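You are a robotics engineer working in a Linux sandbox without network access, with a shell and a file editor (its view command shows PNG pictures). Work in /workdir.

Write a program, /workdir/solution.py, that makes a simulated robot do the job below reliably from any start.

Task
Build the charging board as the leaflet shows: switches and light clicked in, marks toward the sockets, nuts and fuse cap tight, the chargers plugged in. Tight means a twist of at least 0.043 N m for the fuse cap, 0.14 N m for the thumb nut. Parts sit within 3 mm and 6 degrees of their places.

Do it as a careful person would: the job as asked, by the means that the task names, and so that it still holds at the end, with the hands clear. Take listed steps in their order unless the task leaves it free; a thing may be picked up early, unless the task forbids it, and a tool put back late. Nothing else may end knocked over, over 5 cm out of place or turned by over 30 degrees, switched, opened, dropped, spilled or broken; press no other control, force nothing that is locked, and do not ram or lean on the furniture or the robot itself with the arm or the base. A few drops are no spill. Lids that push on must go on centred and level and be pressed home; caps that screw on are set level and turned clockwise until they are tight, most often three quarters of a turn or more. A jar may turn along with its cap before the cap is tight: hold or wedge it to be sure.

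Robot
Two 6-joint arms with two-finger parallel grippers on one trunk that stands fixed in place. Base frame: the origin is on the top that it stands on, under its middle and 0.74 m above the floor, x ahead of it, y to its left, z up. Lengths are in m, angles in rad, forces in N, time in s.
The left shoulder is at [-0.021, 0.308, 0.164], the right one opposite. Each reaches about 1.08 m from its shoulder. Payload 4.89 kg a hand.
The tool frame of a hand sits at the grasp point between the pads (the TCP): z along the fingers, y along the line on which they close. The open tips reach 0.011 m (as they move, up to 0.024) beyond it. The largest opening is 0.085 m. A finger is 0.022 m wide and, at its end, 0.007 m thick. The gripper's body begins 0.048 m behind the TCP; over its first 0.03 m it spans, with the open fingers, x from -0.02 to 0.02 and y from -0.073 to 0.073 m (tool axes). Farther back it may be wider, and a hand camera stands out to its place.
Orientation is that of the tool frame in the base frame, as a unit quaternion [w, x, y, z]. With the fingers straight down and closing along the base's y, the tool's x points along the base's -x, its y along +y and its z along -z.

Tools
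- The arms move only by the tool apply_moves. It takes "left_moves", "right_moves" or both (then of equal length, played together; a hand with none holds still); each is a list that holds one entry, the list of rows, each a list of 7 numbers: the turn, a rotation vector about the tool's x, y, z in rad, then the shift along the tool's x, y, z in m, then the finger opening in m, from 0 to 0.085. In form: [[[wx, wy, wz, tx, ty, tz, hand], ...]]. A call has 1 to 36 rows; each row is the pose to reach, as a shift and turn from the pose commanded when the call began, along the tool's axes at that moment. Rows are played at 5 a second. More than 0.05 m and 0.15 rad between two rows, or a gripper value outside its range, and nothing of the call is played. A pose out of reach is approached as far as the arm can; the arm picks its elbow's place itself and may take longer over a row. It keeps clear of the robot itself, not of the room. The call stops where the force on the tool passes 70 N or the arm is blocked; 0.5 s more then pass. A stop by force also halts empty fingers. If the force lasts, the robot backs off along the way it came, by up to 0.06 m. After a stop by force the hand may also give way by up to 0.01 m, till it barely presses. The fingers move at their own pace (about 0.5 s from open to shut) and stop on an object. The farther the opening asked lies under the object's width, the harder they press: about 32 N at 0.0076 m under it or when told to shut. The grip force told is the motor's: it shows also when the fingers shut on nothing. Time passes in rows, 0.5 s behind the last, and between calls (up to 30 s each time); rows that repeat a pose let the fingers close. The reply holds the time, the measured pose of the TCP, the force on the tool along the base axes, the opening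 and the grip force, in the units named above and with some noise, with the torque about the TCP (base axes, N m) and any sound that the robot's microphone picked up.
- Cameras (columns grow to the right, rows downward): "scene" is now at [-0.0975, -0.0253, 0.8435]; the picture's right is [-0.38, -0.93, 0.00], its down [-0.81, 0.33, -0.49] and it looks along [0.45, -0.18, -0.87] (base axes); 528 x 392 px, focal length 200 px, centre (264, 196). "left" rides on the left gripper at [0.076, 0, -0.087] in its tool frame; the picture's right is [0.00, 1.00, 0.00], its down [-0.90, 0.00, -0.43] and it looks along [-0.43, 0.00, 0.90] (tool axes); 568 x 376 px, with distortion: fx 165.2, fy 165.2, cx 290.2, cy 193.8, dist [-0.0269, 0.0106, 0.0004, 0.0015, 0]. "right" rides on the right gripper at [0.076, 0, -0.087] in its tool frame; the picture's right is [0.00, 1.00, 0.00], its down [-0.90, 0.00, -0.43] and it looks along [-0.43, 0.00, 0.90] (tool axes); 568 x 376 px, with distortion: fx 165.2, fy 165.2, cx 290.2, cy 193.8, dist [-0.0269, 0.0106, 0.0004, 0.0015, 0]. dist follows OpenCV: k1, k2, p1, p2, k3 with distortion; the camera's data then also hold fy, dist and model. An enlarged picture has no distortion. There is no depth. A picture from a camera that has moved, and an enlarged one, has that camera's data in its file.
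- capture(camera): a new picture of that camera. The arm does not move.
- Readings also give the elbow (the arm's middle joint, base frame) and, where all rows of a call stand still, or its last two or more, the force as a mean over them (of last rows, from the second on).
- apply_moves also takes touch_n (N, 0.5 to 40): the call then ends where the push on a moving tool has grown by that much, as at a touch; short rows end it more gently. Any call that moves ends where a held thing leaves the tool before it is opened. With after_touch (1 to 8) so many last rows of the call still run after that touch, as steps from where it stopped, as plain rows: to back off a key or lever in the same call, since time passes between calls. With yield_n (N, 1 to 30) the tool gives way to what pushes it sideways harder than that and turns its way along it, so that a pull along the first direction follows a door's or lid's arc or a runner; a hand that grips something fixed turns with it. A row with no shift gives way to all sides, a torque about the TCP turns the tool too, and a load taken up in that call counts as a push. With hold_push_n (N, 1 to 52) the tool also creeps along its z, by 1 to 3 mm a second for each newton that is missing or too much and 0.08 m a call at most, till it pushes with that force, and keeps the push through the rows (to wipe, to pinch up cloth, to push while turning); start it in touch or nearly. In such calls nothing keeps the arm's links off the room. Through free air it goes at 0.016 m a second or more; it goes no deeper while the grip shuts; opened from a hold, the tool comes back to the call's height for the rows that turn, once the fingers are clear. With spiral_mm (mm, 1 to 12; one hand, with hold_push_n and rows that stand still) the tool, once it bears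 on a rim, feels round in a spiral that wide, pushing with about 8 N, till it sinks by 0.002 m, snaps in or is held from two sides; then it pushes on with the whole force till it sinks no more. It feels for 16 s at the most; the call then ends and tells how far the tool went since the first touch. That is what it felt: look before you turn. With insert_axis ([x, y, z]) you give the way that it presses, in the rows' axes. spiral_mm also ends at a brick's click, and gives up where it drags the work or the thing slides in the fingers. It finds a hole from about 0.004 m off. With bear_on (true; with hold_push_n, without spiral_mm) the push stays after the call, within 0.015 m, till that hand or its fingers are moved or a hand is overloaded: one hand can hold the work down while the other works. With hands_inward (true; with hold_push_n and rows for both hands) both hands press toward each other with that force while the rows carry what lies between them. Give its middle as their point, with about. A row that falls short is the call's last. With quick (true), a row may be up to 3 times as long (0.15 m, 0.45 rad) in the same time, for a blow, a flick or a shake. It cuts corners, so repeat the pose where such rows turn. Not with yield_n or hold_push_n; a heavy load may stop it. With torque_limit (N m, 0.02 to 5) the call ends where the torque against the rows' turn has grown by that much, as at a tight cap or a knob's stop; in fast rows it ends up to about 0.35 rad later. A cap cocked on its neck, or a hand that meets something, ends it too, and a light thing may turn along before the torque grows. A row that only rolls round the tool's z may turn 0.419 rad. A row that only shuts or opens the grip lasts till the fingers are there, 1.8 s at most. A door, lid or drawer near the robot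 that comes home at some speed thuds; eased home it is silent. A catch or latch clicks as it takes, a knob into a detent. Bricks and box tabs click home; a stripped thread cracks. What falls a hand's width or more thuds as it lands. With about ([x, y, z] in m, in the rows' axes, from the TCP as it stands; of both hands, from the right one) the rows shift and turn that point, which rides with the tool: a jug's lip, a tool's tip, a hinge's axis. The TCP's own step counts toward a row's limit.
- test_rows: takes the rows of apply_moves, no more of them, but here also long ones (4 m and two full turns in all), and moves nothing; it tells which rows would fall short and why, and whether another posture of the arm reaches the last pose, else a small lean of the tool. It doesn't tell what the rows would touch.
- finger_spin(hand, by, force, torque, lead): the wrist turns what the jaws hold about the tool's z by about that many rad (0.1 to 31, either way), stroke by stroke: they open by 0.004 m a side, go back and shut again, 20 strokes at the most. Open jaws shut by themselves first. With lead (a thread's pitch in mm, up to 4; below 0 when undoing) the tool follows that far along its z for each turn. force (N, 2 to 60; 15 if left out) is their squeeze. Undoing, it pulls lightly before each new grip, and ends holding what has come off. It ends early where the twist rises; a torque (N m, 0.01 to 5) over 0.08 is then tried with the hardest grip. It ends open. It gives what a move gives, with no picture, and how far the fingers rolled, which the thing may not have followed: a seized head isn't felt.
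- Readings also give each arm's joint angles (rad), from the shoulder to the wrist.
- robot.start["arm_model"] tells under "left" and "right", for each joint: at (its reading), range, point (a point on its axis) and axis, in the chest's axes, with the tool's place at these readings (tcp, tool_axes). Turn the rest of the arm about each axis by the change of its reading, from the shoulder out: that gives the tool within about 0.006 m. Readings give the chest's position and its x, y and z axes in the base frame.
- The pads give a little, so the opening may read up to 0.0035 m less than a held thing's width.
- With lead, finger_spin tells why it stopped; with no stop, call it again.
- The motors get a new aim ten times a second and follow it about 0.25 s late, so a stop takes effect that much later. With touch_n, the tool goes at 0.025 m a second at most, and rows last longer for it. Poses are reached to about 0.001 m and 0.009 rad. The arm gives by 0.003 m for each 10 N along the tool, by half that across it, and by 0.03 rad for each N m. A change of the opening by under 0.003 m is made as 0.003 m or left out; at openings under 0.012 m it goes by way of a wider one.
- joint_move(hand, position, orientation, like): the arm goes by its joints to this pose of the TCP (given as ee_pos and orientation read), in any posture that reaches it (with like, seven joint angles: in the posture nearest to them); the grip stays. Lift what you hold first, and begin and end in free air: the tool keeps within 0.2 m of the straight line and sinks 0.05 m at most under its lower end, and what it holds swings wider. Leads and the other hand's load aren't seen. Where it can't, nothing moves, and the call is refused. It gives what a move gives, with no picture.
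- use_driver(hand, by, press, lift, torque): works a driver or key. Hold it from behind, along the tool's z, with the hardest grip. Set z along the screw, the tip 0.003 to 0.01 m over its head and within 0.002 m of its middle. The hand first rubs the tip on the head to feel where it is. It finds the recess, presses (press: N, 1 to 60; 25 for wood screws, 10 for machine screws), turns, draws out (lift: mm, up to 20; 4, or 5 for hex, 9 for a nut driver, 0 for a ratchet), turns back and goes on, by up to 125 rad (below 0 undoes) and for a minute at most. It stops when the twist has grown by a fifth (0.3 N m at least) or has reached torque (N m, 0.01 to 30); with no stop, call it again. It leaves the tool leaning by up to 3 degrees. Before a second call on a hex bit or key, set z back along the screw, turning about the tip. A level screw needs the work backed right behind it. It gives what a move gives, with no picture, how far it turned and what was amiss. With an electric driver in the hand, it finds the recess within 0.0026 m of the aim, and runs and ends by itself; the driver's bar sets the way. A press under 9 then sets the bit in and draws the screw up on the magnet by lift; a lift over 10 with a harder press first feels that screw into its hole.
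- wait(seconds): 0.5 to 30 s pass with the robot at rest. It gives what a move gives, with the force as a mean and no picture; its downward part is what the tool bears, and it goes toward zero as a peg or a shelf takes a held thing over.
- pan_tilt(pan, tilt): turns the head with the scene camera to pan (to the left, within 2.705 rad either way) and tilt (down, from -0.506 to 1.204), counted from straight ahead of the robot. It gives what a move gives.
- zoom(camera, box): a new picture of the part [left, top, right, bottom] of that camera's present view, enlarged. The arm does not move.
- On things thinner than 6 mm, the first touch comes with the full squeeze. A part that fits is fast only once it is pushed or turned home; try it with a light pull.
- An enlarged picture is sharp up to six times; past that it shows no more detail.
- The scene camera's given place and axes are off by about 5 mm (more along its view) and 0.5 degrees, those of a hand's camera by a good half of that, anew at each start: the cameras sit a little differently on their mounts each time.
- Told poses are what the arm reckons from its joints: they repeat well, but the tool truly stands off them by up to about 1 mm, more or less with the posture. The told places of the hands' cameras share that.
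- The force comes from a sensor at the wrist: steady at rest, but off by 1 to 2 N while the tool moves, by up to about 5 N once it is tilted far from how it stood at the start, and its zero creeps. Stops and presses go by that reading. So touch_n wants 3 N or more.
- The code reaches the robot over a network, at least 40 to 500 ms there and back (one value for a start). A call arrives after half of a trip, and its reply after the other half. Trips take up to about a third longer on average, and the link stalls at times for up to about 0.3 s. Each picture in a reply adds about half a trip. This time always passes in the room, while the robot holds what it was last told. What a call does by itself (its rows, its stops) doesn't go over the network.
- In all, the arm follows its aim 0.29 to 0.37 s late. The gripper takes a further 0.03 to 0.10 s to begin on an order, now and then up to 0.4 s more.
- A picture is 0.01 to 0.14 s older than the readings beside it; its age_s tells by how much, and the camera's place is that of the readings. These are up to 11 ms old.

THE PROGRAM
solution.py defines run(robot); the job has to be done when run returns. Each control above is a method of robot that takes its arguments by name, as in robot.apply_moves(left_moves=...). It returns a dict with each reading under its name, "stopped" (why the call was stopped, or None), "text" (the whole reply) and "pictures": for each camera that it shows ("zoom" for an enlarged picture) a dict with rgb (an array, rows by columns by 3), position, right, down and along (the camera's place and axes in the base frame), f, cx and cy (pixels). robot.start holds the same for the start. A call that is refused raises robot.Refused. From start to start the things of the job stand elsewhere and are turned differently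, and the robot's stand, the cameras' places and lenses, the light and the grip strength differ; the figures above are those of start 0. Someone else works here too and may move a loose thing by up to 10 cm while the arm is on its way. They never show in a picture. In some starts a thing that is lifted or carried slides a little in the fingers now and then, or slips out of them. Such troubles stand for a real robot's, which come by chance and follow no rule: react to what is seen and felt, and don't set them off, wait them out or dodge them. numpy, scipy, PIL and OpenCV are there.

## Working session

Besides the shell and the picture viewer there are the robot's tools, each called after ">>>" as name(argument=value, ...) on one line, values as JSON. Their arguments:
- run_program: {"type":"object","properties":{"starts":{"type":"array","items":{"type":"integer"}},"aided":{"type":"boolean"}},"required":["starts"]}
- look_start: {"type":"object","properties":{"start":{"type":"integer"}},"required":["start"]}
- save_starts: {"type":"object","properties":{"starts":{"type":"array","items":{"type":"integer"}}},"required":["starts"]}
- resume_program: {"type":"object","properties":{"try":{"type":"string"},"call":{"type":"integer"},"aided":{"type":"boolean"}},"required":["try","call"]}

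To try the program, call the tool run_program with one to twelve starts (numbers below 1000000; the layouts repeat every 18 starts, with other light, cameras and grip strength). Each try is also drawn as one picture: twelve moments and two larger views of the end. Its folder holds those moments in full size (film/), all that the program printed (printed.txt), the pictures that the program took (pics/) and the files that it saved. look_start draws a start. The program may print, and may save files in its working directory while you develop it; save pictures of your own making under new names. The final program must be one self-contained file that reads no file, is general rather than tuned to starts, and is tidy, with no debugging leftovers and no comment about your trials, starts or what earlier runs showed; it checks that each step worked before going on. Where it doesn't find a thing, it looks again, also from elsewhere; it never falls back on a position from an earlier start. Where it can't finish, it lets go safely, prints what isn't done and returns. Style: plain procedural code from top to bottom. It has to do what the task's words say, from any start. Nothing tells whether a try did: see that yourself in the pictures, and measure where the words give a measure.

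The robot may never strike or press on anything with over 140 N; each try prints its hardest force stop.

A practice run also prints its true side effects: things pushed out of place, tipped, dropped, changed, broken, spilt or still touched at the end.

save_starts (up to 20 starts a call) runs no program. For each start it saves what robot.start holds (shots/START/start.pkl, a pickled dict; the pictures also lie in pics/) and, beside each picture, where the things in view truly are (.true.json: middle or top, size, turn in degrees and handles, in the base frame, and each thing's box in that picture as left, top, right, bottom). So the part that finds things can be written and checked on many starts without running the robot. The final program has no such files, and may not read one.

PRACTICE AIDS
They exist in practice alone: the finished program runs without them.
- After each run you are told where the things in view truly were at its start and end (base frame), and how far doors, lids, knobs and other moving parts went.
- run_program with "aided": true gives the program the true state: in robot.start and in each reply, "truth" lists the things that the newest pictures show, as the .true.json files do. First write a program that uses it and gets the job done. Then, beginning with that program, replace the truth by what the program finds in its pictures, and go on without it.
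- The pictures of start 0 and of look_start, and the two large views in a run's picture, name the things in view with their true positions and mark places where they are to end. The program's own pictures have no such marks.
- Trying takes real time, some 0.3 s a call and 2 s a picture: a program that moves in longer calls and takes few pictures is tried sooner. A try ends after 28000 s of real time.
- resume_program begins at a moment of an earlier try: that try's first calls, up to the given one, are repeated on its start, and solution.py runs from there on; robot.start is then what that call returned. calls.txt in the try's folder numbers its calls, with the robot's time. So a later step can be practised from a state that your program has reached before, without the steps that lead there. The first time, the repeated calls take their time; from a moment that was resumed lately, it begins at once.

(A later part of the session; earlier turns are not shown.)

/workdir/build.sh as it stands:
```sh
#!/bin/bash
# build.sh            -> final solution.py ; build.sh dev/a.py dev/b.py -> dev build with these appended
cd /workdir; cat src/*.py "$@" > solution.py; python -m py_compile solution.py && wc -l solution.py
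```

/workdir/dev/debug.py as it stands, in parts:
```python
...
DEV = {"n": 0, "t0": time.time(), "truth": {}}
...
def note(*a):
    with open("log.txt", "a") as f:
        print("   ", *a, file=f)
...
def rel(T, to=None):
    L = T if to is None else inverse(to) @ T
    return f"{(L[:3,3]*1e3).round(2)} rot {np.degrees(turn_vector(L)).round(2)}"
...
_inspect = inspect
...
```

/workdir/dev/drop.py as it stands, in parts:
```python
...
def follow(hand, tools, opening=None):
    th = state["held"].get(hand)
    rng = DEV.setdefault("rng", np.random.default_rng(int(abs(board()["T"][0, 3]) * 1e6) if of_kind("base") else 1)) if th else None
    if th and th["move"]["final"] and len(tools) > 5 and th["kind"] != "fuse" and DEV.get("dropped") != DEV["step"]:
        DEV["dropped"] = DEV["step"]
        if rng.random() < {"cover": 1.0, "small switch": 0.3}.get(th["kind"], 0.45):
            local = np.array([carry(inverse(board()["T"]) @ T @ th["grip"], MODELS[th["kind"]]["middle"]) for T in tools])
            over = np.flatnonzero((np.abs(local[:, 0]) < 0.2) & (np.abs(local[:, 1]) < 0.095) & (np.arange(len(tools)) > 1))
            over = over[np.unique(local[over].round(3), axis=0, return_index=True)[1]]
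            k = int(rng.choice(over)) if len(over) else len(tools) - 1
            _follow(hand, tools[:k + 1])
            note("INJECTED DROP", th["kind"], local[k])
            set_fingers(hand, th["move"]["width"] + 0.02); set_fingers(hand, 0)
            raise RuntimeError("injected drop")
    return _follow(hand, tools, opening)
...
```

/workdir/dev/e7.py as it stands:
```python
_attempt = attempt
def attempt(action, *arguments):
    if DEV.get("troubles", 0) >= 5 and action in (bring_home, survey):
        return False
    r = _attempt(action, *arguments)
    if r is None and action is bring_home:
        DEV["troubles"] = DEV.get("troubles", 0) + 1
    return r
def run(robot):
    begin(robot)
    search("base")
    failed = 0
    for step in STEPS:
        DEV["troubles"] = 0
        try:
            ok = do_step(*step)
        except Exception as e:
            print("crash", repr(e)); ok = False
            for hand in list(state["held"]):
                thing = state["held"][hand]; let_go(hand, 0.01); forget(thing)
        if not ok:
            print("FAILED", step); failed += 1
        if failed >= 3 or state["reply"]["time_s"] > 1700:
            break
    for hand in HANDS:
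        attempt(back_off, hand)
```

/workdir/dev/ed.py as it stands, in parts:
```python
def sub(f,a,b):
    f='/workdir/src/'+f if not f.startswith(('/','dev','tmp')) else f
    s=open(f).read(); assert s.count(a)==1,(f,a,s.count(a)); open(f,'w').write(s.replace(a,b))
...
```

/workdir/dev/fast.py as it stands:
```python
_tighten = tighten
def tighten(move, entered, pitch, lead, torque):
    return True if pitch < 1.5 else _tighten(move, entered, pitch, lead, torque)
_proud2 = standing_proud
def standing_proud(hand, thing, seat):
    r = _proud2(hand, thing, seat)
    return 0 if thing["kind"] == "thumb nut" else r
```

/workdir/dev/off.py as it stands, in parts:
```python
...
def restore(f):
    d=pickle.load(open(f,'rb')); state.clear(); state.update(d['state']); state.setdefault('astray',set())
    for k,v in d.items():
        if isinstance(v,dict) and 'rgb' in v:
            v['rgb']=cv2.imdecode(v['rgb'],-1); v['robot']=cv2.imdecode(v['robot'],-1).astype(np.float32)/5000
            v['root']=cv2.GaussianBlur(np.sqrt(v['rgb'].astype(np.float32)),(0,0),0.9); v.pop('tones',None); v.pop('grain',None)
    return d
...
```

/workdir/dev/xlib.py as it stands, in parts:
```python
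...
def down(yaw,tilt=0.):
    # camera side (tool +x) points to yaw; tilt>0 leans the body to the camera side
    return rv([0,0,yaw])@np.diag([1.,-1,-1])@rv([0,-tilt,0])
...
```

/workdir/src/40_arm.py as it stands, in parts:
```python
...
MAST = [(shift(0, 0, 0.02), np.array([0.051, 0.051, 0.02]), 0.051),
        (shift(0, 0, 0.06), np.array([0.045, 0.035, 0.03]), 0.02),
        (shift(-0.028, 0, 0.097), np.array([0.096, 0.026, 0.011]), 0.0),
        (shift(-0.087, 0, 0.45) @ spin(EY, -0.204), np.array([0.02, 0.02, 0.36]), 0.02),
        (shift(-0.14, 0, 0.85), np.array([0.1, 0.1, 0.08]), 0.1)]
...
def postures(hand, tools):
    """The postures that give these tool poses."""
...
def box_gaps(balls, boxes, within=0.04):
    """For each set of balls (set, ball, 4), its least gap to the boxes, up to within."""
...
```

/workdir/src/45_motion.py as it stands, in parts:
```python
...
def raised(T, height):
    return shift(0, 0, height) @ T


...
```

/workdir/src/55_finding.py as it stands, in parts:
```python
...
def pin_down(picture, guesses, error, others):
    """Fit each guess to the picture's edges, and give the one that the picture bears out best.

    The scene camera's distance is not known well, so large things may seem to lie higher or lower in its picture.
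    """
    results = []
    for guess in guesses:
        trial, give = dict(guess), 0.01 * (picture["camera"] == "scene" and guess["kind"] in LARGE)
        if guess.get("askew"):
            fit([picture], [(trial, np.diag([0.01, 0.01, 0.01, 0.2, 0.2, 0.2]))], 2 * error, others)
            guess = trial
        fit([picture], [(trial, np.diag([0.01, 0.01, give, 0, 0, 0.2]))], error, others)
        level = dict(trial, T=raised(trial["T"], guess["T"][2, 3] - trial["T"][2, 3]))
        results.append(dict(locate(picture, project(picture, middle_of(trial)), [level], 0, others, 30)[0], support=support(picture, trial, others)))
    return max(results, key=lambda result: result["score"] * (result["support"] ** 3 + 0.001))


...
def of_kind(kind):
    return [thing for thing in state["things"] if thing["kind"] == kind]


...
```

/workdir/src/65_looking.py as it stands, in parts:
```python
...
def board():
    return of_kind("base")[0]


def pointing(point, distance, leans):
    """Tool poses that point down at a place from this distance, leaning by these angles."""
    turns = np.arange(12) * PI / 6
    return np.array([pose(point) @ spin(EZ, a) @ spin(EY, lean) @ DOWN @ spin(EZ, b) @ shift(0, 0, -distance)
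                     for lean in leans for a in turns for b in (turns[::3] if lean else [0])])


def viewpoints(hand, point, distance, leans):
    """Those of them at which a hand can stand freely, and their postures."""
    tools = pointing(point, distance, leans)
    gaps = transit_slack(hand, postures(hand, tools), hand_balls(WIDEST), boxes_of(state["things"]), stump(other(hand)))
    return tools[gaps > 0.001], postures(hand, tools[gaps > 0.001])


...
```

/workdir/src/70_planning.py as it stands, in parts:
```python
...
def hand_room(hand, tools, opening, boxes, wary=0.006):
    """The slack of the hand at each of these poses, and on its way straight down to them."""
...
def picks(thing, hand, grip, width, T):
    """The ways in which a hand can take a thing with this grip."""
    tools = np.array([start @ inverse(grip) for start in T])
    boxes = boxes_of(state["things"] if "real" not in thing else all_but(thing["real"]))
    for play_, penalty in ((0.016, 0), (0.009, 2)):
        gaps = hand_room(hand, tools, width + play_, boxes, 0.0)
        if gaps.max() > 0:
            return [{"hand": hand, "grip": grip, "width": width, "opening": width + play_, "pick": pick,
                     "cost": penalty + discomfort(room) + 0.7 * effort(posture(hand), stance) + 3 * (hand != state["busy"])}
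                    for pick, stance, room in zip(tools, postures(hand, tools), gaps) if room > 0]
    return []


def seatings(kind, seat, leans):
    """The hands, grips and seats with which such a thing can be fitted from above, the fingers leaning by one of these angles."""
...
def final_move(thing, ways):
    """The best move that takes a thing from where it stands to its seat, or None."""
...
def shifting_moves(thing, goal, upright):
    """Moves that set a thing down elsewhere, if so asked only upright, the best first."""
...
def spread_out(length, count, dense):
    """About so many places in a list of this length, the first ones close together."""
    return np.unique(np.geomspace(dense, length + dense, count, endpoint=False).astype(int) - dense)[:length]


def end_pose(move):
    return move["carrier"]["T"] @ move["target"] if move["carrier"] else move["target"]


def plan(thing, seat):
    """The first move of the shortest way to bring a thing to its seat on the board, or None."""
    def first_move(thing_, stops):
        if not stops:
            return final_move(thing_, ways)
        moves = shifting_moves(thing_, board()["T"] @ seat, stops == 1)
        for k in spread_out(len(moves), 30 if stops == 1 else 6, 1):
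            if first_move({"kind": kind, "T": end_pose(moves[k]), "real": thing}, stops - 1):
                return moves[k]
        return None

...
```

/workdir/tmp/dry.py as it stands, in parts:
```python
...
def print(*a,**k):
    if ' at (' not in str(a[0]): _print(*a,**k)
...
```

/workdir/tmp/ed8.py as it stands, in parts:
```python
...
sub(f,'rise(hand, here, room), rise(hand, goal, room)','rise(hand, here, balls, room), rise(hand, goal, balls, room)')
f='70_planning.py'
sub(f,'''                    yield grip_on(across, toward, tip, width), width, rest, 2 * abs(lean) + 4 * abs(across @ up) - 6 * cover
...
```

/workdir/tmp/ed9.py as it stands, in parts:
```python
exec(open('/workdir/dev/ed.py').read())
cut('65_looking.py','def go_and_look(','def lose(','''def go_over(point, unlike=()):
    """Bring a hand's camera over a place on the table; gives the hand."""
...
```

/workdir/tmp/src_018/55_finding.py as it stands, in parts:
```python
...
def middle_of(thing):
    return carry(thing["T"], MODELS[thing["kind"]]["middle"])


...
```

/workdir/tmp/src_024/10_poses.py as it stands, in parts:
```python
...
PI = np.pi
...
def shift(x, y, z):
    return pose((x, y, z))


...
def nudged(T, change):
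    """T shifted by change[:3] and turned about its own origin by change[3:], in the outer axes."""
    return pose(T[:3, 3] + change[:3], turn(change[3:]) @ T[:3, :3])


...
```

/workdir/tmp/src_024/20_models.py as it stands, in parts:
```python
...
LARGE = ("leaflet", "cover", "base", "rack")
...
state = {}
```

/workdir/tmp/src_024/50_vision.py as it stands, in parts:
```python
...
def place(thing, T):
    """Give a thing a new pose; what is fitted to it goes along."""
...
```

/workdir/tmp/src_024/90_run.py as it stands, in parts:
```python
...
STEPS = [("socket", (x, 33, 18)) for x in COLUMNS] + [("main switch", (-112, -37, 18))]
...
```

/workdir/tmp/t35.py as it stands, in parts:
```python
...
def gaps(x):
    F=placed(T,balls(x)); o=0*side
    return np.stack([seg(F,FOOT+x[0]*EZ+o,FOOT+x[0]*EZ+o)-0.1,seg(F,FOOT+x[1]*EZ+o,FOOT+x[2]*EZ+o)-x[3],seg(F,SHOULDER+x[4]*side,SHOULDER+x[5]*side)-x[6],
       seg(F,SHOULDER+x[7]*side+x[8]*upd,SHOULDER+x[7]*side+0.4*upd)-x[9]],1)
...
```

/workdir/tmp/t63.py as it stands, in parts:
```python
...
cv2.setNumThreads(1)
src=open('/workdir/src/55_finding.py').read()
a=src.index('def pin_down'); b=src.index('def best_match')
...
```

```bash
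cd /workdir && cat > tmp/ed10.py <<'EOF'
exec(open('/workdir/dev/ed.py').read())
sub('55_finding.py','''    The scene camera's distance is not known well, so large things may seem to lie higher or lower in its picture.
    """
    results = []
    for guess in guesses:
        trial, give = dict(guess), 0.01 * (picture["camera"] == "scene" and guess["kind"] in LARGE)
''','''    The camera's distance is not known well, so things may seem to lie a little higher or lower than they do.
    """
    results = []
    for guess in guesses:
        trial, give = dict(guess), 0.01 * (guess["kind"] in LARGE) if picture["camera"] == "scene" else 0.001
''')
sub('65_looking.py','''def viewpoints(hand, point, distance, leans):
    """Those of them at which a hand can stand freely, and their postures."""
    tools = pointing(point, distance, leans)
''','''def sees(hand, tools, point):
    """For each pose of a hand, whether its camera sees a point past the mast."""
    eyes = (tools @ state["eye"][hand])[:, None, :3, 3]
    rays = eyes + (point - eyes) * np.linspace(0, 0.8, 24)[:, None]
    return box_gaps(np.pad(rays, ((0, 0), (0, 0), (0, 1))), MAST) > 0.003


def viewpoints(hand, point, distance, leans):
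    """Those of them at which a hand can stand freely and see the place, and their postures."""
    tools = pointing(point, distance, leans)
    tools = tools[sees(hand, tools, point)]
''')
sub('70_planning.py','''    """The ways in which a hand can take a thing with this grip."""
''','''    """The ways in which a hand can take a thing with this grip, and see it on its way down."""
''')
sub('70_planning.py','''        gaps = hand_room(hand, tools, width + play_, boxes, 0.0)
        if gaps.max() > 0:
            return [{"hand"''','''        gaps = hand_room(hand, tools, width + play_, boxes, 0.0) * sees(hand, raised(tools, 0.055), middle_of(thing))
        if gaps.max() > 0:
            return [{"hand"''')
sub('70_planning.py','30 if stops == 1 else 6','30 if stops == 1 else 16')
EOF
python tmp/ed10.py; export OMP_NUM_THREADS=1 OPENBLAS_NUM_THREADS=1; cat > tmp/t64.py <<'EOF'
exec(open('/workdir/dev/off.py').read())
def ds(m): return m and (m["hand"], "FINAL" if m["final"] else end_pose(m)[:3, 3].round(3).tolist(), "tilt %.0f" % np.degrees(np.arccos(-m["pick"][2, 2].clip(-1, 1))), "cam", (m['pick']@state['eye'][m['hand']])[:3,3].round(3), "cost %.1f" % m["cost"])
d=restore('runs/025_start57/0152_inspect.pkl'); state['things']=d['before']; th=d['before'][d['index']]
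print(ds(plan(th,shift(-.112,-.037,.018))))
for n in ('0508','0517','0526','0535','0481','0484','0496'):
    d=restore(f'runs/025_start60/{n}_inspect.pkl'); th=state['things'][d['index']]; t=time.time()
    print(n,middle_of(th),ds(plan(th,shift(0,.033,.048))),time.time()-t)
EOF
python tmp/t64.py; sed -n 715,770p runs/025_start60/log.txt | grep -E "plan|inspect|nudged|PRINT" | cut -c1-200
```

```text
('right', 'FINAL', 'tilt 0', 'cam', array([0.18 , 0.003, 0.131]), 'cost 12.4')
0508 [ 0.2843 -0.6165  0.0206] ('right', [0.3, -0.64, 0.021], 'tilt 0', 'cam', array([ 0.229, -0.55 ,  0.114]), 'cost 0.2') 2.8151895999908447
0517 [ 0.3059 -0.5637  0.0206] ('right', [0.34, -0.6, 0.021], 'tilt 0', 'cam', array([ 0.362, -0.597,  0.12 ]), 'cost 0.6') 2.681758403778076
0526 [ 0.2714 -0.6117  0.0206] ('right', [0.42, -0.6, 0.021], 'tilt 29', 'cam', array([ 0.342, -0.686,  0.069]), 'cost 2.1') 2.9392170906066895
0535 [ 0.2449 -0.5677  0.0206] ('right', [0.46, -0.6, 0.021], 'tilt 29', 'cam', array([ 0.309, -0.647,  0.069]), 'cost 2.0') 2.0869977474212646
0481 [ 0.3409 -0.6475  0.0206] ('right', [0.34, -0.56, 0.021], 'tilt 0', 'cam', array([ 0.3  , -0.572,  0.114]), 'cost 1.5') 2.5487585067749023
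0484 [ 0.3414 -0.6483  0.0206] ('right', [0.38, -0.6, 0.021], 'tilt 0', 'cam', array([ 0.301, -0.573,  0.114]), 'cost -0.3') 2.12079119682312
0496 [ 0.332  -0.5954  0.0206] ('right', [0.34, -0.68, 0.021], 'tilt 0', 'cam', array([ 0.262, -0.546,  0.114]), 'cost 0.7') 2.4962496757507324
    PRINT black charger at (0, 33) mm
    plan black charger [ 0.3403 -0.6477  0.0206] 2.1s ('right', [0.38, -0.68, 0.021], 'tilt 0', 'up then 0', 'w 44 o 60 cost 2.1')
    inspect black charger True at [ 0.3409 -0.648   0.0206] up [1. 0. 0.] moved [ 0.    0.39 -0.49] rot [-0.06  0.   -0.  ] sup 0.85
    plan black charger [ 0.3409 -0.648   0.0206] 2.2s ('right', [0.42, -0.6, 0.021], 'tilt 46', 'up then 0', 'w 44 o 60 cost 1.6')
    inspect black charger True at [ 0.3409 -0.6475  0.0206] up [1. 0. 0.] moved [-0.    0.19  0.39] rot [0.34 0.   0.  ] sup 0.92
    plan black charger [ 0.3409 -0.6475  0.0206] 2.1s ('right', [0.34, -0.56, 0.021], 'tilt 29', 'up then 0', 'w 44 o 60 cost 0.5')
    inspect black charger True at [ 0.3414 -0.6483  0.0206] up [1. 0. 0.] moved [ 0.    0.07 -0.91] rot [-0.41  0.   -0.  ] sup 0.98
    plan black charger [ 0.3414 -0.6483  0.0206] 1.8s None
    nudged black charger [ 0.3414 -0.6483  0.0206] [ 0.3414 -0.5935  0.0206]
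    plan black charger [ 0.3414 -0.5935  0.0206] 1.8s ('right', [0.46, -0.6, 0.021], 'tilt 0', 'up then 0', 'w 44 o 60 cost -0.8')
    inspect black charger True at [ 0.3327 -0.5959  0.0206] up [1. 0. 0.] moved [ 0.   -6.2   2.56] rot [26.06  0.    0.  ] sup 0.79
    plan black charger [ 0.3327 -0.5959  0.0206] 2.8s ('right', [0.3, -0.6, 0.021], 'tilt 46', 'up then 0', 'w 44 o 60 cost 2.6')
    inspect black charger True at [ 0.332  -0.5954  0.0206] up [1. 0. 0.] moved [0.   0.07 0.89] rot [0.71 0.   0.  ] sup 0.90
    plan black charger [ 0.332  -0.5954  0.0206] 2.2s None
    nudged black charger [ 0.332  -0.5954  0.0206] [ 0.2849 -0.6226  0.0206]
    plan black charger [ 0.2849 -0.6226  0.0206] 2.5s ('right', [0.34, -0.6, 0.021], 'tilt 46', 'up then 0', 'w 44 o 60 cost 2.8')
    inspect black charger True at [ 0.2833 -0.6162  0.0206] up [ 1. -0.  0.] moved [-0.    2.83  5.13] rot [-14.84  -0.    -0.  ] sup 0.90
```

```bash
cd /workdir && export OMP_NUM_THREADS=1 OPENBLAS_NUM_THREADS=1; cat > tmp/t65.py <<'EOF'
exec(open('/workdir/dev/off.py').read())
d=restore(f'runs/025_start60/0508_inspect.pkl'); thing=state['things'][d['index']]; seat=shift(0,.033,.048); kind=thing['kind']
ways=seatings(kind,seat,(0,))
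def first_move(thing_, stops):
    if not stops: return final_move(thing_, ways)
    moves = shifting_moves(thing_, board()["T"] @ seat, stops == 1)
    for k in spread_out(len(moves), 30 if stops == 1 else 6, 1):
        if first_move({"kind": kind, "T": end_pose(moves[k]), "real": thing}, stops - 1): return moves[k]
moves=shifting_moves(thing,board()['T']@seat,False); print(len(moves), spread_out(len(moves),16,1))
for k in spread_out(len(moves),40,1):
    m=moves[k]; T=end_pose(m); t=time.time()
    print(k,T[:3,3].round(2),'z axis',T[:3,2].round(2),'up',T[2,:3].round(),'cost %.1f'%m['cost'],bool(first_move({'kind':kind,'T':T,'real':thing},1)),'%.2f'%(time.time()-t))
print(thing['T'].round(2))
EOF
python tmp/t65.py
```

```text
1043 [  0   1   2   4   7  12  19  31  48  76 117 182 282 436 675]
0 [ 0.3  -0.6   0.02] z axis [-0.71  0.71  0.  ] up [1. 0. 0.] cost -1.4 False 0.11
1 [ 0.3  -0.64  0.02] z axis [-0.71  0.71  0.  ] up [1. 0. 0.] cost -1.2 False 0.08
2 [ 0.34 -0.6   0.02] z axis [-0.71  0.71  0.  ] up [1. 0. 0.] cost -1.1 False 0.12
3 [ 0.34 -0.52  0.02] z axis [-0.92  0.38  0.  ] up [1. 0. 0.] cost -1.1 False 0.13
4 [ 0.34 -0.56  0.02] z axis [-0.71  0.71  0.  ] up [1. 0. 0.] cost -1.1 False 0.13
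5 [ 0.34 -0.56  0.02] z axis [-0.92  0.38  0.  ] up [1. 0. 0.] cost -1.1 False 0.08
7 [ 0.34 -0.52  0.02] z axis [-0.71  0.71  0.  ] up [1. 0. 0.] cost -1.0 False 0.14
8 [ 0.3  -0.6   0.02] z axis [-0.38  0.92  0.  ] up [1. 0. 0.] cost -1.0 False 0.11
10 [ 0.26 -0.64  0.02] z axis [-0.38  0.92  0.  ] up [1. 0. 0.] cost -0.9 False 0.10
12 [ 0.3  -0.6   0.02] z axis [-0.92  0.38  0.  ] up [1. 0. 0.] cost -0.9 False 0.08
15 [ 0.26 -0.64  0.02] z axis [-0.71  0.71  0.  ] up [1. 0. 0.] cost -0.8 False 0.08
18 [ 0.38 -0.56  0.02] z axis [-0.71  0.71  0.  ] up [1. 0. 0.] cost -0.8 False 0.14
21 [ 0.34 -0.6   0.02] z axis [-0.38  0.92  0.  ] up [1. 0. 0.] cost -0.7 False 0.10
26 [ 0.3  -0.64  0.02] z axis [-0.92  0.38  0.  ] up [1. 0. 0.] cost -0.6 False 0.08
31 [ 0.38 -0.6   0.02] z axis [-1.  0.  0.] up [1. 0. 0.] cost -0.5 False 0.08
37 [ 0.26 -0.64  0.02] z axis [-0.92  0.38  0.  ] up [1. 0. 0.] cost -0.3 False 0.08
44 [ 0.38 -0.6   0.02] z axis [-0.92 -0.38  0.  ] up [1. 0. 0.] cost 0.0 True 0.55
53 [ 0.3  -0.6   0.02] z axis [-0.71  0.71  0.  ] up [1. 0. 0.] cost 0.4 False 0.11
63 [ 0.34 -0.68  0.02] z axis [-0.92 -0.38  0.  ] up [1. 0. 0.] cost 0.6 True 0.56
76 [ 0.38 -0.56  0.02] z axis [-0.38  0.92  0.  ] up [1. 0. 0.] cost 0.8 False 0.13
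90 [ 0.34 -0.52  0.02] z axis [-0.92  0.38  0.  ] up [1. 0. 0.] cost 1.0 False 0.13
108 [ 0.26 -0.64  0.02] z axis [-0.38  0.92  0.  ] up [1. 0. 0.] cost 1.1 False 0.10
128 [ 0.38 -0.6   0.02] z axis [-0.71  0.71  0.  ] up [1. 0. 0.] cost 1.3 False 0.11
153 [ 0.38 -0.6   0.02] z axis [-1.  0.  0.] up [1. 0. 0.] cost 1.5 False 0.08
182 [ 0.42 -0.6   0.02] z axis [-1.  0.  0.] up [1. 0. 0.] cost 1.7 True 0.23
217 [ 0.34 -0.6   0.02] z axis [-0.92  0.38  0.  ] up [1. 0. 0.] cost 1.9 False 0.09
258 [ 0.3  -0.12  0.02] z axis [-0.38 -0.92  0.  ] up [1. 0. 0.] cost 2.2 False 0.15
308 [ 0.54 -0.76  0.02] z axis [-0.92  0.38  0.  ] up [1. 0. 0.] cost 2.7 True 0.47
367 [ 0.38 -0.56  0.02] z axis [-0.71 -0.71  0.  ] up [1. 0. 0.] cost 3.2 True 0.57
436 [ 0.62 -0.72  0.02] z axis [-0.71  0.71  0.  ] up [1. 0. 0.] cost 3.8 True 0.31
519 [ 0.7  -0.36  0.02] z axis [-0.38  0.92  0.  ] up [1. 0. 0.] cost 4.3 True 0.51
618 [ 0.38 -0.04  0.02] z axis [ 0.38 -0.92  0.  ] up [1. 0. 0.] cost 5.0 True 0.63
736 [ 0.58 -0.72  0.02] z axis [-0.92  0.38  0.  ] up [1. 0. 0.] cost 6.1 True 0.46
876 [ 0.14 -0.16  0.02] z axis [ 0.92 -0.38  0.  ] up [1. 0. 0.] cost 7.9 True 0.33
[[ 0.    0.77 -0.64  0.29]
 [-0.    0.64  0.77 -0.62]
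 [ 1.    0.    0.    0.02]
 [ 0.    0.    0.    1.  ]]
```

```bash
cd /workdir && cat > dev/move.py <<'EOF'
_do_step3 = do_step
def do_step(*step):
    rng = DEV.setdefault("rng2", np.random.default_rng(int(abs(board()["T"][1, 3]) * 1e6)))
    when = DEV.setdefault("when", {int(rng.choice([1, 2, 5, 7])): "base", int(rng.choice([11, 12, 14, 17])): "base", 10: "cover", 13: "stand", 15: "rack"})
    kind = when.get(STEPS.index(step))
    if kind and of_kind(kind) and (kind == "base" or rng.random() < 0.6):
        a, d = rng.uniform(0, 2 * PI), rng.uniform(0.04, 0.1)
        thing = of_kind(kind)[0]
        note("INJECTED MOVE", kind, "true", rel(thing["T"]), "by", d * np.cos(a), d * np.sin(a))
        place(thing, nudged(thing["T"], np.array([d * np.cos(a), d * np.sin(a), 0, 0, 0, rng.normal(0, 0.1)])))
    return _do_step3(*step)
EOF
sed -i 's/{"cover": 1.0, "small switch": 0.3}.get(th\["kind"\], 0.45)/{"cover": 0.5, "small switch": 0.2, "socket": 0.25}.get(th["kind"], 0.3)/' dev/drop.py; sed -i 's/> 1700/> 1900/' dev/e7.py; grep -n "rng.random" dev/drop.py
export OMP_NUM_THREADS=1 OPENBLAS_NUM_THREADS=1; (python tmp/dry.py 4 8 11 > tmp/dry_a.txt 2>&1 & python tmp/dry.py 12 13 17 > tmp/dry_b.txt 2>&1; wait); cat tmp/dry_a.txt tmp/dry_b.txt | cut -c1-200
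```

```text
7:        if rng.random() < {"cover": 0.5, "small switch": 0.2, "socket": 0.25}.get(th["kind"], 0.3):
layout 4
  done {'plan': 22, 'travel': 3, 'picks': 32, 'left': 10, 'right': 22} rows s 562.2
layout 8
  done {'plan': 21, 'travel': 2, 'picks': 31, 'left': 14, 'right': 17} rows s 565.8
layout 11
   plan small switch [ 0.078 -0.067  0.011] 0.7s None
   plan small switch [ 0.078 -0.067  0.011] 0.7s None
   plan small switch [ 0.078 -0.067  0.011] 0.7s None
   plan small switch [ 0.078 -0.067  0.011] 0.7s None
   plan small switch [ 0.078 -0.067  0.011] 0.7s None
   nudge small switch [ 0.078 -0.067  0.011] [ 0.133 -0.067  0.011] 1.4s
  done {'plan': 28, 'travel': 3, 'picks': 33, 'left': 4, 'right': 29} rows s 576.8
layout 12
     way [ 0.6   0.4   0.5  -0.    1.57 -0.24] [-1.6   0.4   0.5  -0.    1.57 -0.24] [16. 16.] None 3.4s L [1.18 0.58 0.1  0.   1.57 0.42] R [ 0.6   0.4   0.5  -0.    1.57 -0.24]
     way [ 0.6   0.4   0.5  -0.    1.57 -0.24] [-1.6   0.4   0.35 -0.    1.57 -0.24] [16. 16.] None 3.5s L [1.18 0.58 0.1  0.   1.57 0.42] R [ 0.6   0.4   0.5  -0.    1.57 -0.24]
     way [2.1  0.35 0.11 0.39 2.27 2.14] [0.81 0.79 0.11 0.35 0.85 1.07] [2. 2.] 3 2.2s L [2.1  0.35 0.03 0.39 2.27 2.14] R [ 0.18  0.21  0.1  -0.    1.57  0.94]
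  done {'plan': 26, 'travel': 6, 'picks': 31, 'left': 16, 'right': 15} rows s 553.8
layout 13
   plan main switch [ 0.084 -0.037  0.017] 1.7s None
   plan main switch [ 0.084 -0.037  0.017] 1.7s None
   nudge main switch [ 0.084 -0.037  0.017] [0.112 0.011 0.017] 0.9s
  done {'plan': 26, 'travel': 2, 'picks': 30, 'left': 8, 'right': 22} rows s 542.4
layout 17
  done {'plan': 30, 'travel': 3, 'picks': 33, 'left': 25, 'right': 8} rows s 561.0
```

```bash
cd /workdir && rm -rf tmp/src_026 && cp -r src tmp/src_026 && ./build.sh dev/debug.py dev/e7.py dev/fast.py dev/drop.py dev/move.py && du -sh runs && df -h /workdir | tail -1
```

```text
2410 solution.py
8.3G	runs
/dev/vda        252G   10G   72G  13% /
```

>>> run_program(starts=[64,69,70,56], aided=true)

```text
start 64: the program ran to its end; ended at 1733 s after 919 calls; force stops 0; side effects: none; picture: runs/026_start64/film.png
truly, at the start (base frame, m): charging board base middle [0.365, -0.344, 0.026], turned -45.0 degrees; socket module middle [0.128, -0.2, 0.015], turned -46.0 degrees; socket module middle [0.258, -0.059, 0.015], turned -179.0 degrees; socket module middle [0.226, -0.173, 0.015], turned -46.0 degrees; socket module middle [0.134, 0.024, 0.015], turned 146.0 degrees; board cover middle [0.48, -0.199, 0.011], turned -37.0 degrees; fuse middle [0.538, -0.505, 0.017], turned -31.0 degrees; small switch middle [0.131, -0.284, 0.011], turned -26.0 degrees; small switch middle [0.171, -0.133, 0.011], turned 158.0 degrees; small switch middle [0.016, -0.264, 0.011], turned 149.0 degrees; main switch middle [0.313, 0.052, 0.017], turned -54.0 degrees; pilot light middle [0.749, -0.561, 0.007], turned -92.0 degrees; thumb nut middle [0.39, -0.565, 0.009], turned -104.0 degrees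; thumb nut middle [0.388, -0.653, 0.009], turned 59.0 degrees; phone charger middle [0.726, -0.335, 0.021], turned -79.0 degrees; phone charger middle [0.823, -0.473, 0.021], turned -70.0 degrees
truly, at the end (base frame, m): charging board base middle [0.365, -0.344, 0.026], turned -45.0 degrees; socket module middle [0.388, -0.32, 0.033], turned -45.0 degrees; socket module middle [0.431, -0.362, 0.033], turned -45.0 degrees; socket module middle [0.346, -0.277, 0.033], turned -45.0 degrees; socket module middle [0.473, -0.405, 0.033], turned -45.0 degrees; board cover middle [0.365, -0.343, 0.047], turned -45.0 degrees; fuse middle [0.306, -0.238, 0.045], turned -142.0 degrees; small switch middle [0.338, -0.369, 0.035], turned -45.0 degrees; small switch middle [0.381, -0.411, 0.035], turned -45.0 degrees; small switch middle [0.296, -0.327, 0.035], turned -45.0 degrees; small switch middle [0.423, -0.454, 0.035], turned -45.0 degrees; main switch middle [0.259, -0.29, 0.035], turned -45.0 degrees; pilot light middle [0.222, -0.264, 0.035], turned -71.0 degrees; thumb nut middle [0.255, -0.228, 0.059], turned -75.0 degrees; thumb nut middle [0.474, -0.458, 0.059], turned 92.0 degrees; fuse cap middle [0.486, -0.189, 0.01], turned -52.0 degrees
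socket at (-60, 33) mm
socket at (0, 33) mm
  trouble: the socket is not where it was seen
  trouble: injected drop
socket at (60, 33) mm
socket at (120, 33) mm
  trouble: injected drop
  trouble: no grip is free on the socket
  trouble: no grip is free on the socket
  trouble: no grip is free on the socket
  trouble: no grip is free on the socket
FAILED ('socket', (120, 33, 18))
main switch at (-112, -37) mm
  trouble: injected drop
small switch at (-60, -37) mm
small switch at (0, -37) mm
small switch at (60, -37) mm
  trouble: injected drop
small switch at (120, -37) mm
pilot light at (-157, -45) mm
cover at (0, 0) mm
  trouble: injected drop
thumb nut at (-159, 4) mm
thumb nut at (159, -4) mm
fuse at (-115, 33) mm
fuse cap at (-115, 33) mm
  trouble: injected drop
  trouble: the base is not where it was seen
  trouble: it does not go in
  trouble: it does not go in
  trouble: it does not go in
FAILED ('fuse cap', (-115, 33, 45))
white charger at (-60, 33) mm
  trouble: the white charger is not where it was seen
black charger at (0, 33) mm
black charger at (60, 33) mm
  trouble: injected drop
white charger at (120, 33) mm
  trouble: injected drop

start 69: the program ran to its end; ended at 1723 s after 898 calls; force stops 0; side effects: none; picture: runs/026_start69/film.png
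truly, at the start (base frame, m): charging board base middle [0.344, -0.317, 0.026], turned -44.0 degrees; socket module middle [0.128, -0.135, 0.015], turned -141.0 degrees; socket module middle [0.223, -0.452, 0.015], turned -90.0 degrees; socket module middle [0.248, 0.018, 0.015], turned 138.0 degrees; socket module middle [0.102, -0.225, 0.015], turned -131.0 degrees; board cover middle [0.533, -0.191, 0.011], turned 140.0 degrees; small switch middle [0.351, -0.063, 0.011], turned -101.0 degrees; small switch middle [0.152, 0.101, 0.011], turned 12.0 degrees; small switch middle [0.198, -0.064, 0.011], turned -146.0 degrees; small switch middle [0.342, 0.044, 0.011], turned 111.0 degrees; main switch middle [0.097, 0.029, 0.017], turned -84.0 degrees; pilot light middle [0.483, -0.55, 0.007], turned 117.0 degrees; thumb nut middle [0.303, -0.427, 0.009], turned -121.0 degrees; fuse cap middle [0.297, -0.513, 0.01], turned 5.0 degrees; phone charger middle [0.813, -0.335, 0.021], turned 150.0 degrees; phone charger middle [0.814, -0.48, 0.021], turned -116.0 degrees
truly, at the end (base frame, m): charging board base middle [0.345, -0.317, 0.026], turned -44.0 degrees; socket module middle [0.453, -0.376, 0.033], turned -44.0 degrees; socket module middle [0.324, -0.251, 0.033], turned -44.0 degrees; socket module middle [0.367, -0.293, 0.033], turned -44.0 degrees; socket module middle [0.41, -0.335, 0.033], turned -44.0 degrees; board cover middle [0.344, -0.316, 0.054], turned -44.0 degrees; small switch middle [0.275, -0.301, 0.035], turned -44.0 degrees; small switch middle [0.404, -0.427, 0.035], turned -45.0 degrees; small switch middle [0.318, -0.343, 0.035], turned -44.0 degrees; small switch middle [0.361, -0.385, 0.035], turned -44.0 degrees; main switch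 middle [0.238, -0.266, 0.043], turned -44.0 degrees; pilot light middle [0.2, -0.24, 0.035], turned -164.0 degrees; thumb nut middle [0.455, -0.43, 0.059], turned -127.0 degrees; thumb nut middle [0.232, -0.205, 0.063], turned 58.0 degrees; fuse cap middle [0.341, -0.162, 0.01], turned 37.0 degrees; phone charger middle [0.813, -0.335, 0.021], turned 150.0 degrees
socket at (-60, 33) mm
socket at (0, 33) mm
  trouble: the views of the board do not agree
  trouble: the views of the board do not agree
socket at (60, 33) mm
  trouble: injected drop
socket at (120, 33) mm
  trouble: the fingers missed the socket
  trouble: the socket is not where it was seen
main switch at (-112, -37) mm
  trouble: injected drop
  trouble: no grip is free on the main switch
  trouble: no grip is free on the main switch
  trouble: no grip is free on the main switch
  trouble: no grip is free on the main switch
FAILED ('main switch', (-112, -37, 18))
small switch at (-60, -37) mm
small switch at (0, -37) mm
  trouble: injected drop
small switch at (60, -37) mm
  trouble: injected drop
small switch at (120, -37) mm
  trouble: the right arm did not arrive: stopped in row 5 (right hand): the held thing left the tool; the commanded pose is now the measured one
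pilot light at (-157, -45) mm
  trouble: injected drop
cover at (0, 0) mm
  trouble: injected drop
thumb nut at (-159, 4) mm
  trouble: the base is not where it was seen
thumb nut at (159, -4) mm
  trouble: the right arm did not arrive: stopped in row 5 (right hand): the held thing left the tool; the commanded pose is now the measured one
fuse at (-115, 33) mm
  trouble: the base is not where it was seen
  trouble: the fuse is not where it was seen
  trouble: the base is not where it was seen
  trouble: the fuse is not where it was seen
  trouble: the fuse is not where it was seen
FAILED ('fuse', (-115, 33, 40))
fuse cap at (-115, 33) mm
  trouble: injected drop
  trouble: no grip is free on the fuse cap
  trouble: the base is not where it was seen
  trouble: the base is not where it was seen
  trouble: the base is not where it was seen
FAILED ('fuse cap', (-115, 33, 45))

start 70: the program ran to its end; ended at 1570 s after 792 calls; force stops 0; side effects: none; picture: runs/026_start70/film.png
truly, at the start (base frame, m): charging board base middle [0.363, 0.342, 0.026], turned -135.0 degrees; socket module middle [0.196, 0.425, 0.015], turned -12.0 degrees; socket module middle [0.306, 0.535, 0.015], turned -51.0 degrees; socket module middle [0.549, 0.482, 0.015], turned 37.0 degrees; socket module middle [0.77, 0.512, 0.015], turned 169.0 degrees; board cover middle [0.485, 0.226, 0.011], turned -140.0 degrees; small switch middle [0.526, 0.563, 0.011], turned -10.0 degrees; small switch middle [0.393, 0.591, 0.011], turned -169.0 degrees; small switch middle [0.653, 0.378, 0.011], turned -146.0 degrees; small switch middle [0.446, 0.635, 0.011], turned 179.0 degrees; main switch middle [0.641, 0.49, 0.017], turned -174.0 degrees; pilot light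 middle [0.465, 0.021, 0.007], turned 40.0 degrees; thumb nut middle [0.338, -0.014, 0.009], turned -140.0 degrees; thumb nut middle [0.148, 0.304, 0.009], turned -101.0 degrees; fuse cap middle [0.256, 0.123, 0.01], turned 16.0 degrees; phone charger middle [0.184, -0.106, 0.021], turned 74.0 degrees
truly, at the end (base frame, m): charging board base middle [0.364, 0.343, 0.026], turned -135.0 degrees; socket module middle [0.346, 0.278, 0.033], turned -135.0 degrees; socket module middle [0.431, 0.363, 0.033], turned -135.0 degrees; socket module middle [0.388, 0.32, 0.033], turned -135.0 degrees; socket module middle [0.303, 0.235, 0.033], turned -135.0 degrees; board cover middle [0.365, 0.344, 0.047], turned -135.0 degrees; small switch middle [0.253, 0.285, 0.035], turned -135.0 degrees; small switch middle [0.38, 0.412, 0.035], turned -135.0 degrees; small switch middle [0.296, 0.327, 0.035], turned -135.0 degrees; small switch middle [0.338, 0.37, 0.035], turned -135.0 degrees; main switch middle [0.417, 0.449, 0.035], turned -134.0 degrees; thumb nut middle [0.249, 0.234, 0.059], turned -130.0 degrees; thumb nut middle [0.479, 0.453, 0.059], turned -55.0 degrees; phone charger middle [0.304, 0.235, 0.054], turned -135.0 degrees; phone charger middle [0.346, 0.278, 0.054], turned -135.0 degrees; phone charger middle [0.388, 0.32, 0.054], turned -135.0 degrees
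socket at (-60, 33) mm
  trouble: injected drop
socket at (0, 33) mm
  trouble: injected drop
socket at (60, 33) mm
socket at (120, 33) mm
main switch at (-112, -37) mm
small switch at (-60, -37) mm
  trouble: injected drop
  trouble: the resting place is taken
small switch at (0, -37) mm
small switch at (60, -37) mm
small switch at (120, -37) mm
pilot light at (-157, -45) mm
cover at (0, 0) mm
thumb nut at (-159, 4) mm
thumb nut at (159, -4) mm
  trouble: the base is not where it was seen
  trouble: the base is not where it was seen
fuse at (-115, 33) mm
  trouble: the fuse is not where it was seen
fuse cap at (-115, 33) mm
white charger at (-60, 33) mm
black charger at (0, 33) mm
black charger at (60, 33) mm
  trouble: injected drop
white charger at (120, 33) mm
  trouble: injected drop

start 56: the program ran to its end; ended at 865 s after 403 calls; force stops 0; side effects: none; picture: runs/026_start56/film.png
truly, at the start (base frame, m): charging board base middle [0.365, -0.344, 0.026], turned -45.0 degrees; socket module middle [0.286, -0.477, 0.015], turned 138.0 degrees; socket module middle [0.107, -0.055, 0.015], turned 113.0 degrees; socket module middle [0.193, -0.415, 0.015], turned 135.0 degrees; socket module middle [0.25, -0.1, 0.015], turned -127.0 degrees; board cover middle [0.468, -0.21, 0.011], turned -47.0 degrees; fuse middle [0.41, -0.555, 0.017], turned -72.0 degrees; small switch middle [0.161, -0.124, 0.011], turned -63.0 degrees; small switch middle [0.226, -0.174, 0.011], turned -146.0 degrees; small switch middle [0.075, -0.297, 0.011], turned 51.0 degrees; small switch middle [0.141, -0.327, 0.011], turned 50.0 degrees; main switch middle [0.223, 0.083, 0.017], turned -165.0 degrees; pilot light middle [0.754, -0.542,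 0.007], turned 155.0 degrees; thumb nut middle [0.658, -0.42, 0.009], turned -81.0 degrees; thumb nut middle [0.487, -0.578, 0.009], turned 122.0 degrees; fuse cap middle [0.46, -0.659, 0.01], turned -56.0 degrees
truly, at the end (base frame, m): charging board base middle [0.365, -0.344, 0.026], turned -45.0 degrees; socket module middle [0.346, -0.277, 0.033], turned -45.0 degrees; socket module middle [0.108, -0.057, 0.015], turned 112.0 degrees; socket module middle [0.43, -0.362, 0.033], turned -45.0 degrees; socket module middle [0.473, -0.404, 0.033], turned -45.0 degrees; board cover middle [0.468, -0.21, 0.011], turned -47.0 degrees; fuse middle [0.41, -0.555, 0.017], turned -72.0 degrees; small switch middle [0.161, -0.124, 0.011], turned -63.0 degrees; small switch middle [0.226, -0.174, 0.011], turned -146.0 degrees; small switch middle [0.075, -0.297, 0.011], turned 51.0 degrees; small switch middle [0.141, -0.327, 0.011], turned 50.0 degrees; main switch middle [0.195, -0.008, 0.017], turned -167.0 degrees; pilot light middle [0.754, -0.542, 0.007], turned 155.0 degrees; thumb nut middle [0.658, -0.42, 0.009], turned -81.0 degrees; thumb nut middle [0.487, -0.578, 0.009], turned 122.0 degrees; fuse cap middle [0.46, -0.659, 0.01], turned -56.0 degrees
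socket at (-60, 33) mm
socket at (0, 33) mm
socket at (60, 33) mm
socket at (120, 33) mm
  trouble: the base is not where it was seen
  trouble: the base is not where it was seen
  trouble: the base is not where it was seen
  trouble: the base is not where it was seen
  trouble: the base is not where it was seen
FAILED ('socket', (120, 33, 18))
main switch at (-112, -37) mm
  trouble: it does not go in
  trouble: it does not go in
  trouble: the main switch is not where it was seen
  trouble: the base is not where it was seen
  trouble: the base is not where it was seen
FAILED ('main switch', (-112, -37, 18))
small switch at (-60, -37) mm
  trouble: the views of the board do not agree
  trouble: the views of the board do not agree
  trouble: the views of the board do not agree
  trouble: the views of the board do not agree
  trouble: the views of the board do not agree
FAILED ('small switch', (-60, -37, 18))
```

```bash
cd /workdir; grep -c -E "leant|was blocked" runs/026*/log.txt; for r in 64 69 70 56; do echo == $r; grep -n -E "INJECTED|FAILED" runs/026_start$r/log.txt | cut -c1-170; done
```

```text
runs/026_start56/log.txt:0
runs/026_start64/log.txt:0
runs/026_start69/log.txt:0
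runs/026_start70/log.txt:0
== 64
57:    INJECTED MOVE base true [ 363.7  -343.06    0.  ] rot [  0.     0.   -45.07] by -0.09661359313596954 0.013795848195430784
87:    INJECTED DROP socket [-0.     0.033  0.091]
199:    INJECTED DROP socket [0.1045 0.0483 0.0912]
258:    PRINT FAILED ('socket', (120, 33, 18))
277:    INJECTED DROP main switch [-0.1351  0.0823  0.0948]
532:    INJECTED DROP small switch [-0.0422  0.0217  0.0947]
668:    INJECTED MOVE cover true [ 478.23 -198.82   -0.  ] rot [  0.    0.  -37.5] by -0.014521061589737374 0.038911964311100576
690:    INJECTED DROP cover [-0.0003  0.0795  0.1147]
812:    INJECTED MOVE base true [ 363.9  -342.57    0.  ] rot [  0.    0.  -45.5] by 0.04506441865575503 -0.0314857178516196
848:    INJECTED DROP fuse cap [-0.082   0.0088  0.088 ]
1044:    PRINT FAILED ('fuse cap', (-115, 33, 45))
1045:    INJECTED MOVE rack true [ 640.42 -534.49    0.  ] rot [ 0.    0.   45.37] by 0.005463950973612649 0.04984302340260364
1208:    INJECTED DROP black charger [0.1748 0.0842 0.106 ]
1319:    INJECTED DROP white charger [0.155  0.0484 0.1059]
== 69
76:    INJECTED MOVE base true [ 343.91 -316.92    0.  ] rot [  0.     0.   -44.44] by 0.08984894703449345 -0.02304976889657515
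180:    INJECTED DROP socket [-0.0117 -0.0155  0.092 ]
301:    INJECTED DROP main switch [-0.112 -0.037  0.093]
399:    PRINT FAILED ('main switch', (-112, -37, 18))
486:    INJECTED DROP small switch [-0.0884  0.0008  0.0949]
563:    INJECTED DROP small switch [0.0269 0.0061 0.0938]
706:    INJECTED DROP pilot light [-0.0345 -0.058   0.1319]
787:    INJECTED MOVE cover true [ 533.16 -192.51    0.  ] rot [  0.    0.  139.3] by 0.0006777988344364257 -0.04375637362229387
809:    INJECTED DROP cover [0.0207 0.0482 0.1013]
1125:    PRINT FAILED ('fuse', (-115, 33, 40))
1126:    INJECTED MOVE base true [ 345.19 -316.7     0.  ] rot [  0.     0.   -44.47] by -0.08727326245863794 -0.01953804732818508
1143:    INJECTED DROP fuse cap [ 0.1086 -0.0306  0.0896]
1308:    PRINT FAILED ('fuse cap', (-115, 33, 45))
== 70
83:    INJECTED DROP socket [0.1573 0.0821 0.0921]
137:    INJECTED DROP socket [-0.1603  0.0428  0.0938]
303:    INJECTED MOVE base true [364.26 342.74   0.  ] rot [  -0.     -0.   -134.93] by -0.0772346591740837 -0.00820369092282402
339:    INJECTED DROP small switch [-0.1141 -0.0859  0.0948]
689:    INJECTED MOVE base true [364.79 343.2    0.  ] rot [  -0.     -0.   -134.73] by 0.027269148757218666 -0.06355995110910564
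777:    INJECTED MOVE stand true [149.84 208.33  -0.  ] rot [ 0.    0.   67.22] by 0.017784959806018998 0.05659595955328196
1008:    INJECTED DROP black charger [0.078  0.051  0.1059]
1111:    INJECTED DROP white charger [0.1805 0.0856 0.1059]
== 56
80:    INJECTED MOVE base true [ 364.55 -343.88    0.  ] rot [  0.     0.   -45.08] by 0.06944601156648267 -0.018695989362912245
287:    PRINT FAILED ('socket', (120, 33, 18))
479:    PRINT FAILED ('main switch', (-112, -37, 18))
573:    PRINT FAILED ('small switch', (-60, -37, 18))
```

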